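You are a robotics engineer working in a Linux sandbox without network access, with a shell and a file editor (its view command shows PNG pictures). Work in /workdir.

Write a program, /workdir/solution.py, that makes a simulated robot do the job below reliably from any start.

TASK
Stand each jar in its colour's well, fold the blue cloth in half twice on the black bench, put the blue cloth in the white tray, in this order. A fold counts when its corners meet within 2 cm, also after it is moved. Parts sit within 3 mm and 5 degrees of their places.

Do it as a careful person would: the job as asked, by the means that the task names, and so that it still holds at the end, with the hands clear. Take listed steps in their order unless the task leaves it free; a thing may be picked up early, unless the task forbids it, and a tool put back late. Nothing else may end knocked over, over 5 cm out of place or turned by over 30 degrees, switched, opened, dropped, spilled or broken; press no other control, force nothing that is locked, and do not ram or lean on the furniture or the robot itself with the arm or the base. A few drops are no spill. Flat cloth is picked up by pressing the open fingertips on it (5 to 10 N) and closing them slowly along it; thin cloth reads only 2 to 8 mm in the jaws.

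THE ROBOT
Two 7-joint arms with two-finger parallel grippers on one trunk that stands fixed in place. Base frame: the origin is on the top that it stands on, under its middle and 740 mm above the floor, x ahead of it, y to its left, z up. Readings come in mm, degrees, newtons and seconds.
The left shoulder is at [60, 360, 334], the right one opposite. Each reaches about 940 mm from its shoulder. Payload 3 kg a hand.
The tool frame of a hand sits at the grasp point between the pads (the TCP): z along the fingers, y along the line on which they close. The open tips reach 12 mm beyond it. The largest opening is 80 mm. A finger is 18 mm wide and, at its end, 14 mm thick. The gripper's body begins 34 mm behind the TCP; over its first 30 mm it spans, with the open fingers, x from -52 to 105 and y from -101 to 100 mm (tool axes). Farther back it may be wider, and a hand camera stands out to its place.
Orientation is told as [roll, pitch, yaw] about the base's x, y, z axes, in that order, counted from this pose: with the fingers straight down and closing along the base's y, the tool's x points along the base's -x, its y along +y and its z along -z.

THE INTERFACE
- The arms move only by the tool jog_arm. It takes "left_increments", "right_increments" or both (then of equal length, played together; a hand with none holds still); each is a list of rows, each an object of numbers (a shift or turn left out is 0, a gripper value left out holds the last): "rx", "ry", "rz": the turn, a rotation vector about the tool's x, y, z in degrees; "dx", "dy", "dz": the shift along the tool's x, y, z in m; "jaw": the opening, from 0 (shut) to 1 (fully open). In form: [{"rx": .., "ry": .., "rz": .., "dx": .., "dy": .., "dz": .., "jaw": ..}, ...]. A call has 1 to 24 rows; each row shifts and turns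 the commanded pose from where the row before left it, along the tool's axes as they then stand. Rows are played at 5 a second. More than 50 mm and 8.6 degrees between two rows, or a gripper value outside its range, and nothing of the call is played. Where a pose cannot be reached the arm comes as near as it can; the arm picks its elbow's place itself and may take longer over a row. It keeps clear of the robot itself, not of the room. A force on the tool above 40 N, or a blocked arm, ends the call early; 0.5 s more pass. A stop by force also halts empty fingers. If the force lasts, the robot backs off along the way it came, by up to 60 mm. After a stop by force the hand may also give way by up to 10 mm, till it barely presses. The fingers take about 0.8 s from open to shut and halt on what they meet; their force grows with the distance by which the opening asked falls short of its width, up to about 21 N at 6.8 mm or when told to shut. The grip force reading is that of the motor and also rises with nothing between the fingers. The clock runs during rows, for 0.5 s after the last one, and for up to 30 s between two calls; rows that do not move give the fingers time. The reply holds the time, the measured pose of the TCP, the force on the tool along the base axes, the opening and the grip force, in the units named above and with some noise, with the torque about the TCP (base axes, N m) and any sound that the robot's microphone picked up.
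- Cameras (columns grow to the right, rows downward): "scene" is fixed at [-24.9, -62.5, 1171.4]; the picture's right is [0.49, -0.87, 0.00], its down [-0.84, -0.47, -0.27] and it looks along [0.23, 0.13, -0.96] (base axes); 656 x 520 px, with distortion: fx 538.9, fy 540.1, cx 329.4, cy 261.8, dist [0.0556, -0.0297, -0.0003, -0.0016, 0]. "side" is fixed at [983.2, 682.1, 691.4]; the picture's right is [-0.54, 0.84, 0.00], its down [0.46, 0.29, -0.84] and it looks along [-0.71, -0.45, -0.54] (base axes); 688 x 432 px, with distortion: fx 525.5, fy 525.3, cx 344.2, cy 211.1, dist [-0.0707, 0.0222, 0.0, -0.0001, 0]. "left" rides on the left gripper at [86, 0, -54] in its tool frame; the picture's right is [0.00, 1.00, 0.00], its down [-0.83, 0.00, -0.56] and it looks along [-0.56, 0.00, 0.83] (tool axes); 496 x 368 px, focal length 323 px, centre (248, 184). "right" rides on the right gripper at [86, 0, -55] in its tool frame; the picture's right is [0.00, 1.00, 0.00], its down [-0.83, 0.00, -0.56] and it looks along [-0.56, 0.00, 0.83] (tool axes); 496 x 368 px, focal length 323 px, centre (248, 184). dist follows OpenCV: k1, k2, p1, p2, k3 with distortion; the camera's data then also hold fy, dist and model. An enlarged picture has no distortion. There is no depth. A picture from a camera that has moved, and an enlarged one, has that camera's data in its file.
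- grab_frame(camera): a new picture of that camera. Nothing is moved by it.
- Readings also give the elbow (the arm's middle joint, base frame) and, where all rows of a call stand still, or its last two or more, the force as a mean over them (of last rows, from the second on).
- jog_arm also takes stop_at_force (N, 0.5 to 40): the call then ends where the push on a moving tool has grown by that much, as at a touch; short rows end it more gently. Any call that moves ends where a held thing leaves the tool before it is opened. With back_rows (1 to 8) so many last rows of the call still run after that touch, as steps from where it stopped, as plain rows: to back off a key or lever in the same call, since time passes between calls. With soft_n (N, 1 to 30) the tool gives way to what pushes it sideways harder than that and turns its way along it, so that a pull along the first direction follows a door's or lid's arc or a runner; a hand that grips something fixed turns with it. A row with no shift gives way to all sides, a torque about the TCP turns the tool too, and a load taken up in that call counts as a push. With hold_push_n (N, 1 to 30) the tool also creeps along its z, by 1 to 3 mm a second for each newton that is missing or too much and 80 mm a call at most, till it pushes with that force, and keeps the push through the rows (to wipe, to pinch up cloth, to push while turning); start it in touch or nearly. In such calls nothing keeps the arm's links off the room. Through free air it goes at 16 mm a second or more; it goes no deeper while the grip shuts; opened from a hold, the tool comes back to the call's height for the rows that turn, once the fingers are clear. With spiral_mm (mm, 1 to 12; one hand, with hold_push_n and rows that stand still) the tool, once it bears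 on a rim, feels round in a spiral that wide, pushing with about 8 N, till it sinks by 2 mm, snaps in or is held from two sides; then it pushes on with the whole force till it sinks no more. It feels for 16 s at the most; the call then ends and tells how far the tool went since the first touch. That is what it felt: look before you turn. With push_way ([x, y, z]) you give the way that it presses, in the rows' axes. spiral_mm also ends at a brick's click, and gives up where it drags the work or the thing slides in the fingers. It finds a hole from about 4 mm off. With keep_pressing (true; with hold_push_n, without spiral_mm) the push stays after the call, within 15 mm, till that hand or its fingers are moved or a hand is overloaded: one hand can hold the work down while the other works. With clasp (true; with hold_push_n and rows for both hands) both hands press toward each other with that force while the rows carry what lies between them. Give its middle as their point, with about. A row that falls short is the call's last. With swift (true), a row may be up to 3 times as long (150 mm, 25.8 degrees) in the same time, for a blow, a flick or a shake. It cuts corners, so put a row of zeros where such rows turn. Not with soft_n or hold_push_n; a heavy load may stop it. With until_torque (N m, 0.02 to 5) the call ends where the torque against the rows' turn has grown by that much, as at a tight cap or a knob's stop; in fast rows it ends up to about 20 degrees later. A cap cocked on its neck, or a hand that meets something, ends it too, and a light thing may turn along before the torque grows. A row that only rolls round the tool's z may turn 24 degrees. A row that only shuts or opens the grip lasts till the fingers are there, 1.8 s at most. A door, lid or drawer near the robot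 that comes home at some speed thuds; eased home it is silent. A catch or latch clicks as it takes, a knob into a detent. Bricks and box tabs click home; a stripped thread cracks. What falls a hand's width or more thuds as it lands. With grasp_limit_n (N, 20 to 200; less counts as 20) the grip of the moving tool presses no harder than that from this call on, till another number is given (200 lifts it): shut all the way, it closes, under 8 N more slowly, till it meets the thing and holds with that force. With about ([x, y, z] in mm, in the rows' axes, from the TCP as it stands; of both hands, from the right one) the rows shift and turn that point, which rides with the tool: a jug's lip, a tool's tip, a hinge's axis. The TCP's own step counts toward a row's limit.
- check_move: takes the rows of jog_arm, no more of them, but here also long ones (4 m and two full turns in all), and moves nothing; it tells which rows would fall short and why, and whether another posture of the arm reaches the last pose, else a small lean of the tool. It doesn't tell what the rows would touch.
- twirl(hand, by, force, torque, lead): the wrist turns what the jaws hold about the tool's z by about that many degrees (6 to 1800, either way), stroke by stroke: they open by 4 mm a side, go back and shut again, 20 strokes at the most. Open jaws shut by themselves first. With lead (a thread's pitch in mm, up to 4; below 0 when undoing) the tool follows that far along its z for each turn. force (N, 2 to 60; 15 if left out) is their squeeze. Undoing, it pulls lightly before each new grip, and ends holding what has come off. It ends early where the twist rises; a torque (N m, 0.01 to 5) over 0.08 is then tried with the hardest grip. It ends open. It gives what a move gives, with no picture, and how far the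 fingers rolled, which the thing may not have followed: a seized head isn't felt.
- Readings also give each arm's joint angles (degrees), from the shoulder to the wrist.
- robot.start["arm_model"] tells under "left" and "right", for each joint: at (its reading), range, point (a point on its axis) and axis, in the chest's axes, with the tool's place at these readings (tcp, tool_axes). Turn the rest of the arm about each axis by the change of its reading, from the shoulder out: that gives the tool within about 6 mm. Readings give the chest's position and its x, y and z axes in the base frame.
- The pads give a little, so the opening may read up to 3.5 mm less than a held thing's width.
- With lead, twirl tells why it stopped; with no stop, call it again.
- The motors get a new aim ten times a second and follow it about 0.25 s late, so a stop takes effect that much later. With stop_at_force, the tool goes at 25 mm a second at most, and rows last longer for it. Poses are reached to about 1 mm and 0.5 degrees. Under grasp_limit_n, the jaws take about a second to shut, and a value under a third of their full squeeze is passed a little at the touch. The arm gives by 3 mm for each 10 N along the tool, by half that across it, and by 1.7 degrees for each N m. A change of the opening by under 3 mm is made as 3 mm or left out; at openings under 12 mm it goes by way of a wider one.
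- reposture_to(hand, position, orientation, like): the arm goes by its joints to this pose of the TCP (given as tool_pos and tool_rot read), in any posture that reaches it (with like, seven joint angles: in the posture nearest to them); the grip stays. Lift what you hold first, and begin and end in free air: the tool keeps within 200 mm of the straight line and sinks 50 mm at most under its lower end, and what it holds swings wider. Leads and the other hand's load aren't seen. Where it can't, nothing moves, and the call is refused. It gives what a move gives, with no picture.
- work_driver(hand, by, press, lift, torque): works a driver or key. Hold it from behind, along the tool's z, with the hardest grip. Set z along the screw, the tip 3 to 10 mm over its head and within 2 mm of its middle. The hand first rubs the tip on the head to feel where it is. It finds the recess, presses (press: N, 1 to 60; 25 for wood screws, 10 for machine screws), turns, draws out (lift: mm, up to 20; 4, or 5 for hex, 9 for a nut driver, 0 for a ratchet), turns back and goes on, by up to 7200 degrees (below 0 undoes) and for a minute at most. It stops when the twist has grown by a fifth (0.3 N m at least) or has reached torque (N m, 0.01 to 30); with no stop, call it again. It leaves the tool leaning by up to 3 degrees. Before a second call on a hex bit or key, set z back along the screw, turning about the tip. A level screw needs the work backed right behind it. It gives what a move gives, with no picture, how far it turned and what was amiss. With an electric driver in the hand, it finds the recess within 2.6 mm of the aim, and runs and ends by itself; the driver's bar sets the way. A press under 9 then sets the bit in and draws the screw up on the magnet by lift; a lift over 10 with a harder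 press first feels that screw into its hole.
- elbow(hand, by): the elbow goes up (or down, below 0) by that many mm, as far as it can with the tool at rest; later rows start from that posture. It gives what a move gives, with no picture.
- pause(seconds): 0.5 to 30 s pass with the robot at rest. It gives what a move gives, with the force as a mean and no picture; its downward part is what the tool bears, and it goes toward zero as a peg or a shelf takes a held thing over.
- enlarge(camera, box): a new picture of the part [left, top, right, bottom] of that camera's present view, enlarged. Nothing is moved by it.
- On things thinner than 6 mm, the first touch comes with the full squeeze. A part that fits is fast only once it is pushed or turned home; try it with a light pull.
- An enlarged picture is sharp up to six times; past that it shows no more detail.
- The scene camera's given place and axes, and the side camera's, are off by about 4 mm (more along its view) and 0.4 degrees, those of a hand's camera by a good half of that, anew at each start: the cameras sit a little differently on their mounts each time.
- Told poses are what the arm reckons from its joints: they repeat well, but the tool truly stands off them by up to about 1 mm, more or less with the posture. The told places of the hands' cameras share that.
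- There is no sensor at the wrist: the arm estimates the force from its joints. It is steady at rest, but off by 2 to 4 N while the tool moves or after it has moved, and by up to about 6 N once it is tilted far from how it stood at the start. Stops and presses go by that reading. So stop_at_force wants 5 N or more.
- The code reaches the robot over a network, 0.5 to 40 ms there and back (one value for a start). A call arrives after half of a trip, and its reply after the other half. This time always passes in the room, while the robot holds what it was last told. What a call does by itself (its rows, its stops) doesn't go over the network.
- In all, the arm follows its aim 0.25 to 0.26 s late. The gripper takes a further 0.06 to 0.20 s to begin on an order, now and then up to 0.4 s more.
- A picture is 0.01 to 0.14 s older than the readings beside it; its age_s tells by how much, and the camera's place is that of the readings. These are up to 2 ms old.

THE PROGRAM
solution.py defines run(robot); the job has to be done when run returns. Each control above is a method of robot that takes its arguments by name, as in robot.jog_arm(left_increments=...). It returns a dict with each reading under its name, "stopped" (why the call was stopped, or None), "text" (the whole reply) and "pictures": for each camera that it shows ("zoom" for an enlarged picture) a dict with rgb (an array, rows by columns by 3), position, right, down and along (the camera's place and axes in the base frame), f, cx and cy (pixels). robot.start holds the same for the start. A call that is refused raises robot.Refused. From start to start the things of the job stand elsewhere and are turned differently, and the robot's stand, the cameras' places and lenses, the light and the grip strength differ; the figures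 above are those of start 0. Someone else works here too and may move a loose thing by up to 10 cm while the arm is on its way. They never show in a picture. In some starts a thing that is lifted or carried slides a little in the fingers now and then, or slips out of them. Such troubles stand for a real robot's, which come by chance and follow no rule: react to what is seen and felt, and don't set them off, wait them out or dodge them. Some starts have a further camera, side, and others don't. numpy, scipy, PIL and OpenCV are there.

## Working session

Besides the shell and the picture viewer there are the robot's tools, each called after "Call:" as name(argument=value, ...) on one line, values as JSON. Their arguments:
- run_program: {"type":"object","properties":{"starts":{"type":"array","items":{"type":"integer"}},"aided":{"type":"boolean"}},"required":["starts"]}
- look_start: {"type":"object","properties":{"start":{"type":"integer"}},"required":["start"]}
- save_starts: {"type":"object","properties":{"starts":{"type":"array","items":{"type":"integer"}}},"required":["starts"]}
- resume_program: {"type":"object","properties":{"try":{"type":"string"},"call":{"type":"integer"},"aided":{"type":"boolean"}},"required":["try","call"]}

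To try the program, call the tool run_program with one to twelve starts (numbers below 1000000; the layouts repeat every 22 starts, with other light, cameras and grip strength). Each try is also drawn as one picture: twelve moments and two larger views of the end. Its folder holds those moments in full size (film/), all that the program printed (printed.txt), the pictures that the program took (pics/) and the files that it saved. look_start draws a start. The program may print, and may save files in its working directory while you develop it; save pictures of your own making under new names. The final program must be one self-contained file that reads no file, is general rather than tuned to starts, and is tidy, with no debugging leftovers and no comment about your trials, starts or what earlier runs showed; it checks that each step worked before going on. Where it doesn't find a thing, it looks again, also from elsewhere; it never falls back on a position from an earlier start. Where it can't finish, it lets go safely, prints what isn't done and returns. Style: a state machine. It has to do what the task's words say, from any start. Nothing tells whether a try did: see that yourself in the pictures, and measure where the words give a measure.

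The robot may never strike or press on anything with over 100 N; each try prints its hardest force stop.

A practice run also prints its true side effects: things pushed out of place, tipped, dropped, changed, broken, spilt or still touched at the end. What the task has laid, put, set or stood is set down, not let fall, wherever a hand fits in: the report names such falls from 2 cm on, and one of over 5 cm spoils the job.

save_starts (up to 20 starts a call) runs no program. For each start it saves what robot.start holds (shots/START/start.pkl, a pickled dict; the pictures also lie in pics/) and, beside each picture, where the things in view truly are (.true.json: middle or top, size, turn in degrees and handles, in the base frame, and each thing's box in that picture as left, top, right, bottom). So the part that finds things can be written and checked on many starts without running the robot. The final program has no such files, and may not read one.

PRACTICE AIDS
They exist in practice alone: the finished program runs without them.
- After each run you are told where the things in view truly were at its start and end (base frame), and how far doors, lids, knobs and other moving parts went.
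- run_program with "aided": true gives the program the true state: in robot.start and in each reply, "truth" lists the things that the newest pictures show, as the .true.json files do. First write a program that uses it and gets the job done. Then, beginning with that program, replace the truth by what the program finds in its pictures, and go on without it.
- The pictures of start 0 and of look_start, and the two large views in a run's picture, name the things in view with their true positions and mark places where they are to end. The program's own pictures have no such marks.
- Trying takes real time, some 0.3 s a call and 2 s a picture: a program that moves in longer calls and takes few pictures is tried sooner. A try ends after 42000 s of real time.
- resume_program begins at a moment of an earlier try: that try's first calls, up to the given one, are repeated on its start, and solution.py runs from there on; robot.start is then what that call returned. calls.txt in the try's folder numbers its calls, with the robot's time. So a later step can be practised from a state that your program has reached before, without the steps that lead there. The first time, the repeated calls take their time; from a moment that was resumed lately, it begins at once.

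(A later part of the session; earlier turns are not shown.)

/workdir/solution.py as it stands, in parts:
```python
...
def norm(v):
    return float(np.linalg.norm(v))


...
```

```bash
cd /workdir && md5sum solution.py runs/073_start116/solution.py runs/074_start137/solution.py && python3 - <<'E'
import numpy as np,glob,cv2
D={128:([[227,663,10],[227,667,8],[233,668,8],[227,665,7]],(297,576,87)),
129:([[305,592,7],[296,587,5],[297,584,9],[298,590,8]],(373,504,91)),
130:([[271,632,5],[274,630,7],[275,632,8],[277,619,10]],(327,533,80)),
131:([[311,649,5],[318,645,7],[317,650,8],[311,641,15]],(370,554,81)),
132:([[248,599,11],[248,604,9],[251,604,8],[245,601,7]],(339,538,101)),
133:([[263,676,5],[269,674,6],[264,678,7],[262,675,9]],(295,574,59)),
134:([[204,525,5],[207,527,12],[205,528,11],[211,530,6]],(296,463,105)),
135:([[265,646,5],[272,645,7],[272,644,8],[268,645,10]],(331,557,84)),
136:([[291,605,10],[294,608,8],[295,606,6],[290,606,6]],(305,498,55)),
137:([[204,636,8],[206,627,10],[205,632,5],[207,632,7]],(291,564,98))}
tiles=[]
for k,(c,t) in D.items():
    c=np.array(c,float); a=np.radians(t[2]); A=np.array([[np.cos(a),np.sin(a)],[-np.sin(a),np.cos(a)]])
    print(k,'spread3d %.1f'%np.linalg.norm(c[:,None]-c,axis=2).max(),'in tray by %.0f'%(120-np.abs((c[:,:2]-t[:2])@A.T).max()),open(f'runs/074_start{k}/printed.txt').read()[:90].replace('\n','|'))
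    film=cv2.imread(f'runs/074_start{k}/film.png'); im=cv2.resize(film[600:1000,0:640],(480,300)); cv2.putText(im,str(k),(5,18),0,0.6,(0,0,255),2); tiles.append(im)
tiles+=[tiles[0]*0]*2
cv2.imwrite('view/ends074.png',np.vstack([np.hstack(tiles[i:i+3]) for i in range(0,12,3)]))
E
```

```text
e3214a6f629a66a32c0f5c284fa4a875  solution.py
e3214a6f629a66a32c0f5c284fa4a875  runs/073_start116/solution.py
e3214a6f629a66a32c0f5c284fa4a875  runs/074_start137/solution.py
128 spread3d 8.1 in tray by 31 Setback in lay_in: the cloth has slipped out|
129 spread3d 11.5 in tray by 31 
130 spread3d 15.2 in tray by 32 
131 spread3d 12.9 in tray by 33 
132 spread3d 6.8 in tray by 38 
133 spread3d 7.7 in tray by 40 
134 spread3d 8.7 in tray by 33 
135 spread3d 7.9 in tray by 38 
136 spread3d 5.7 in tray by 36 Setback in take_front_edge: a move ended early: stopped in row 1 (right hand): the force o
137 spread3d 9.4 in tray by 37 
```

View /workdir/view/ends074.png

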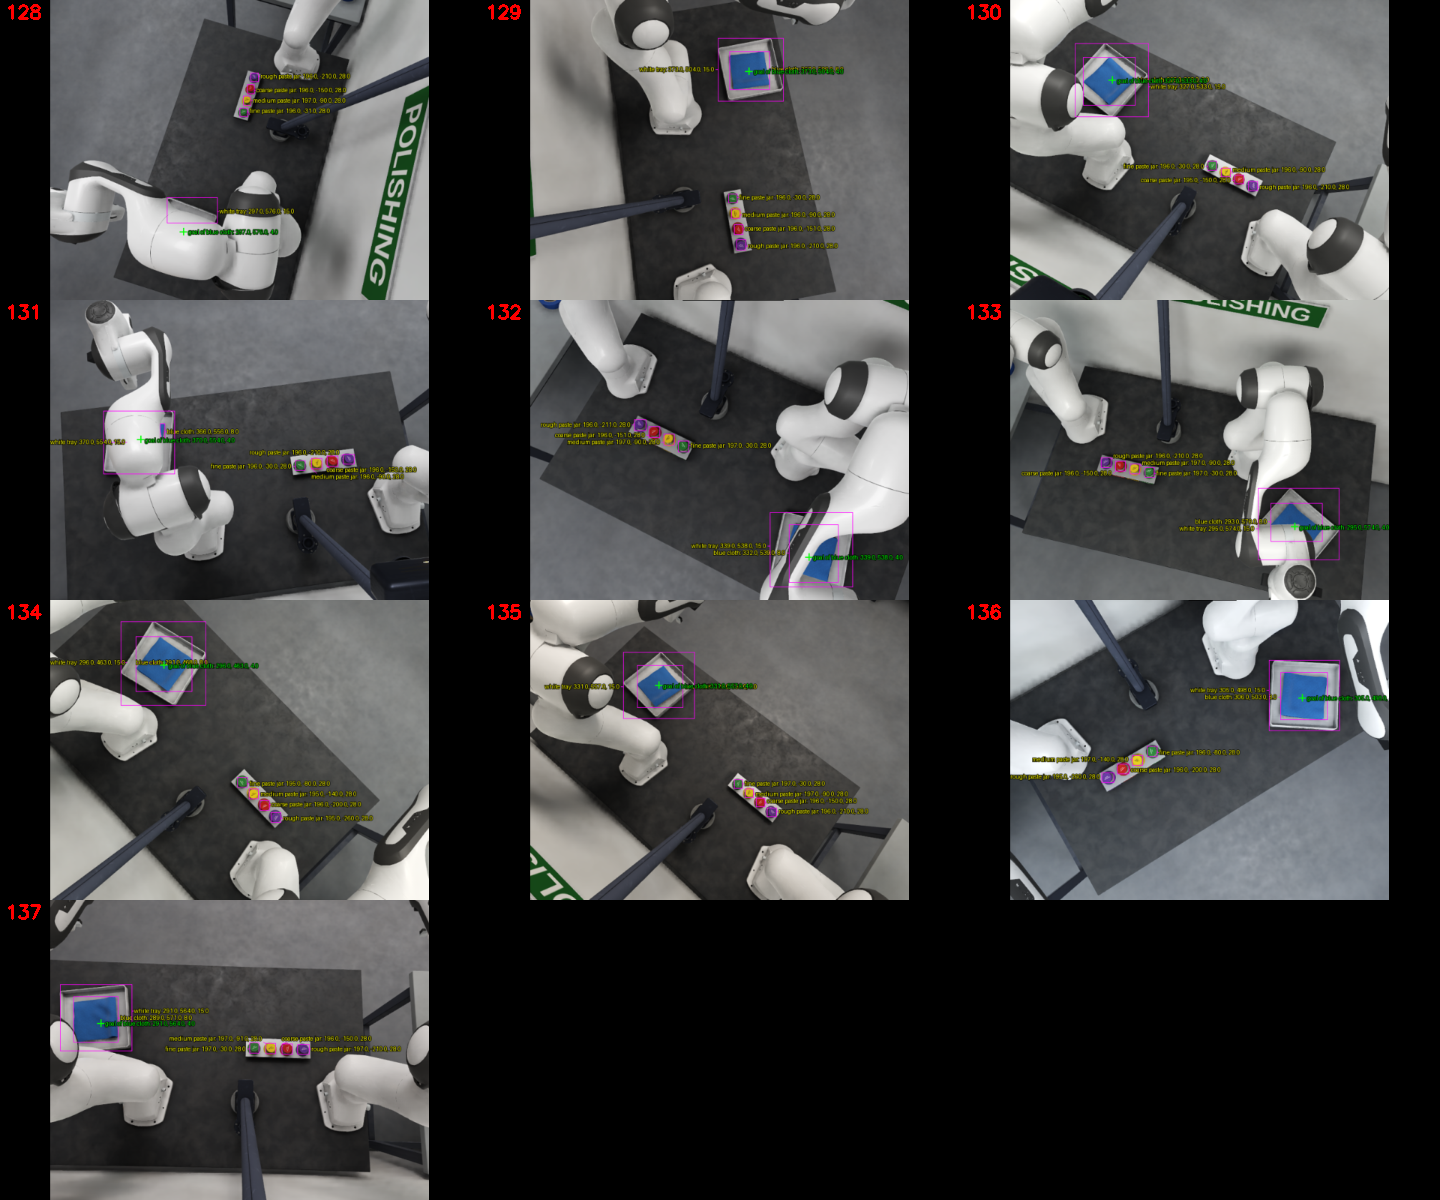

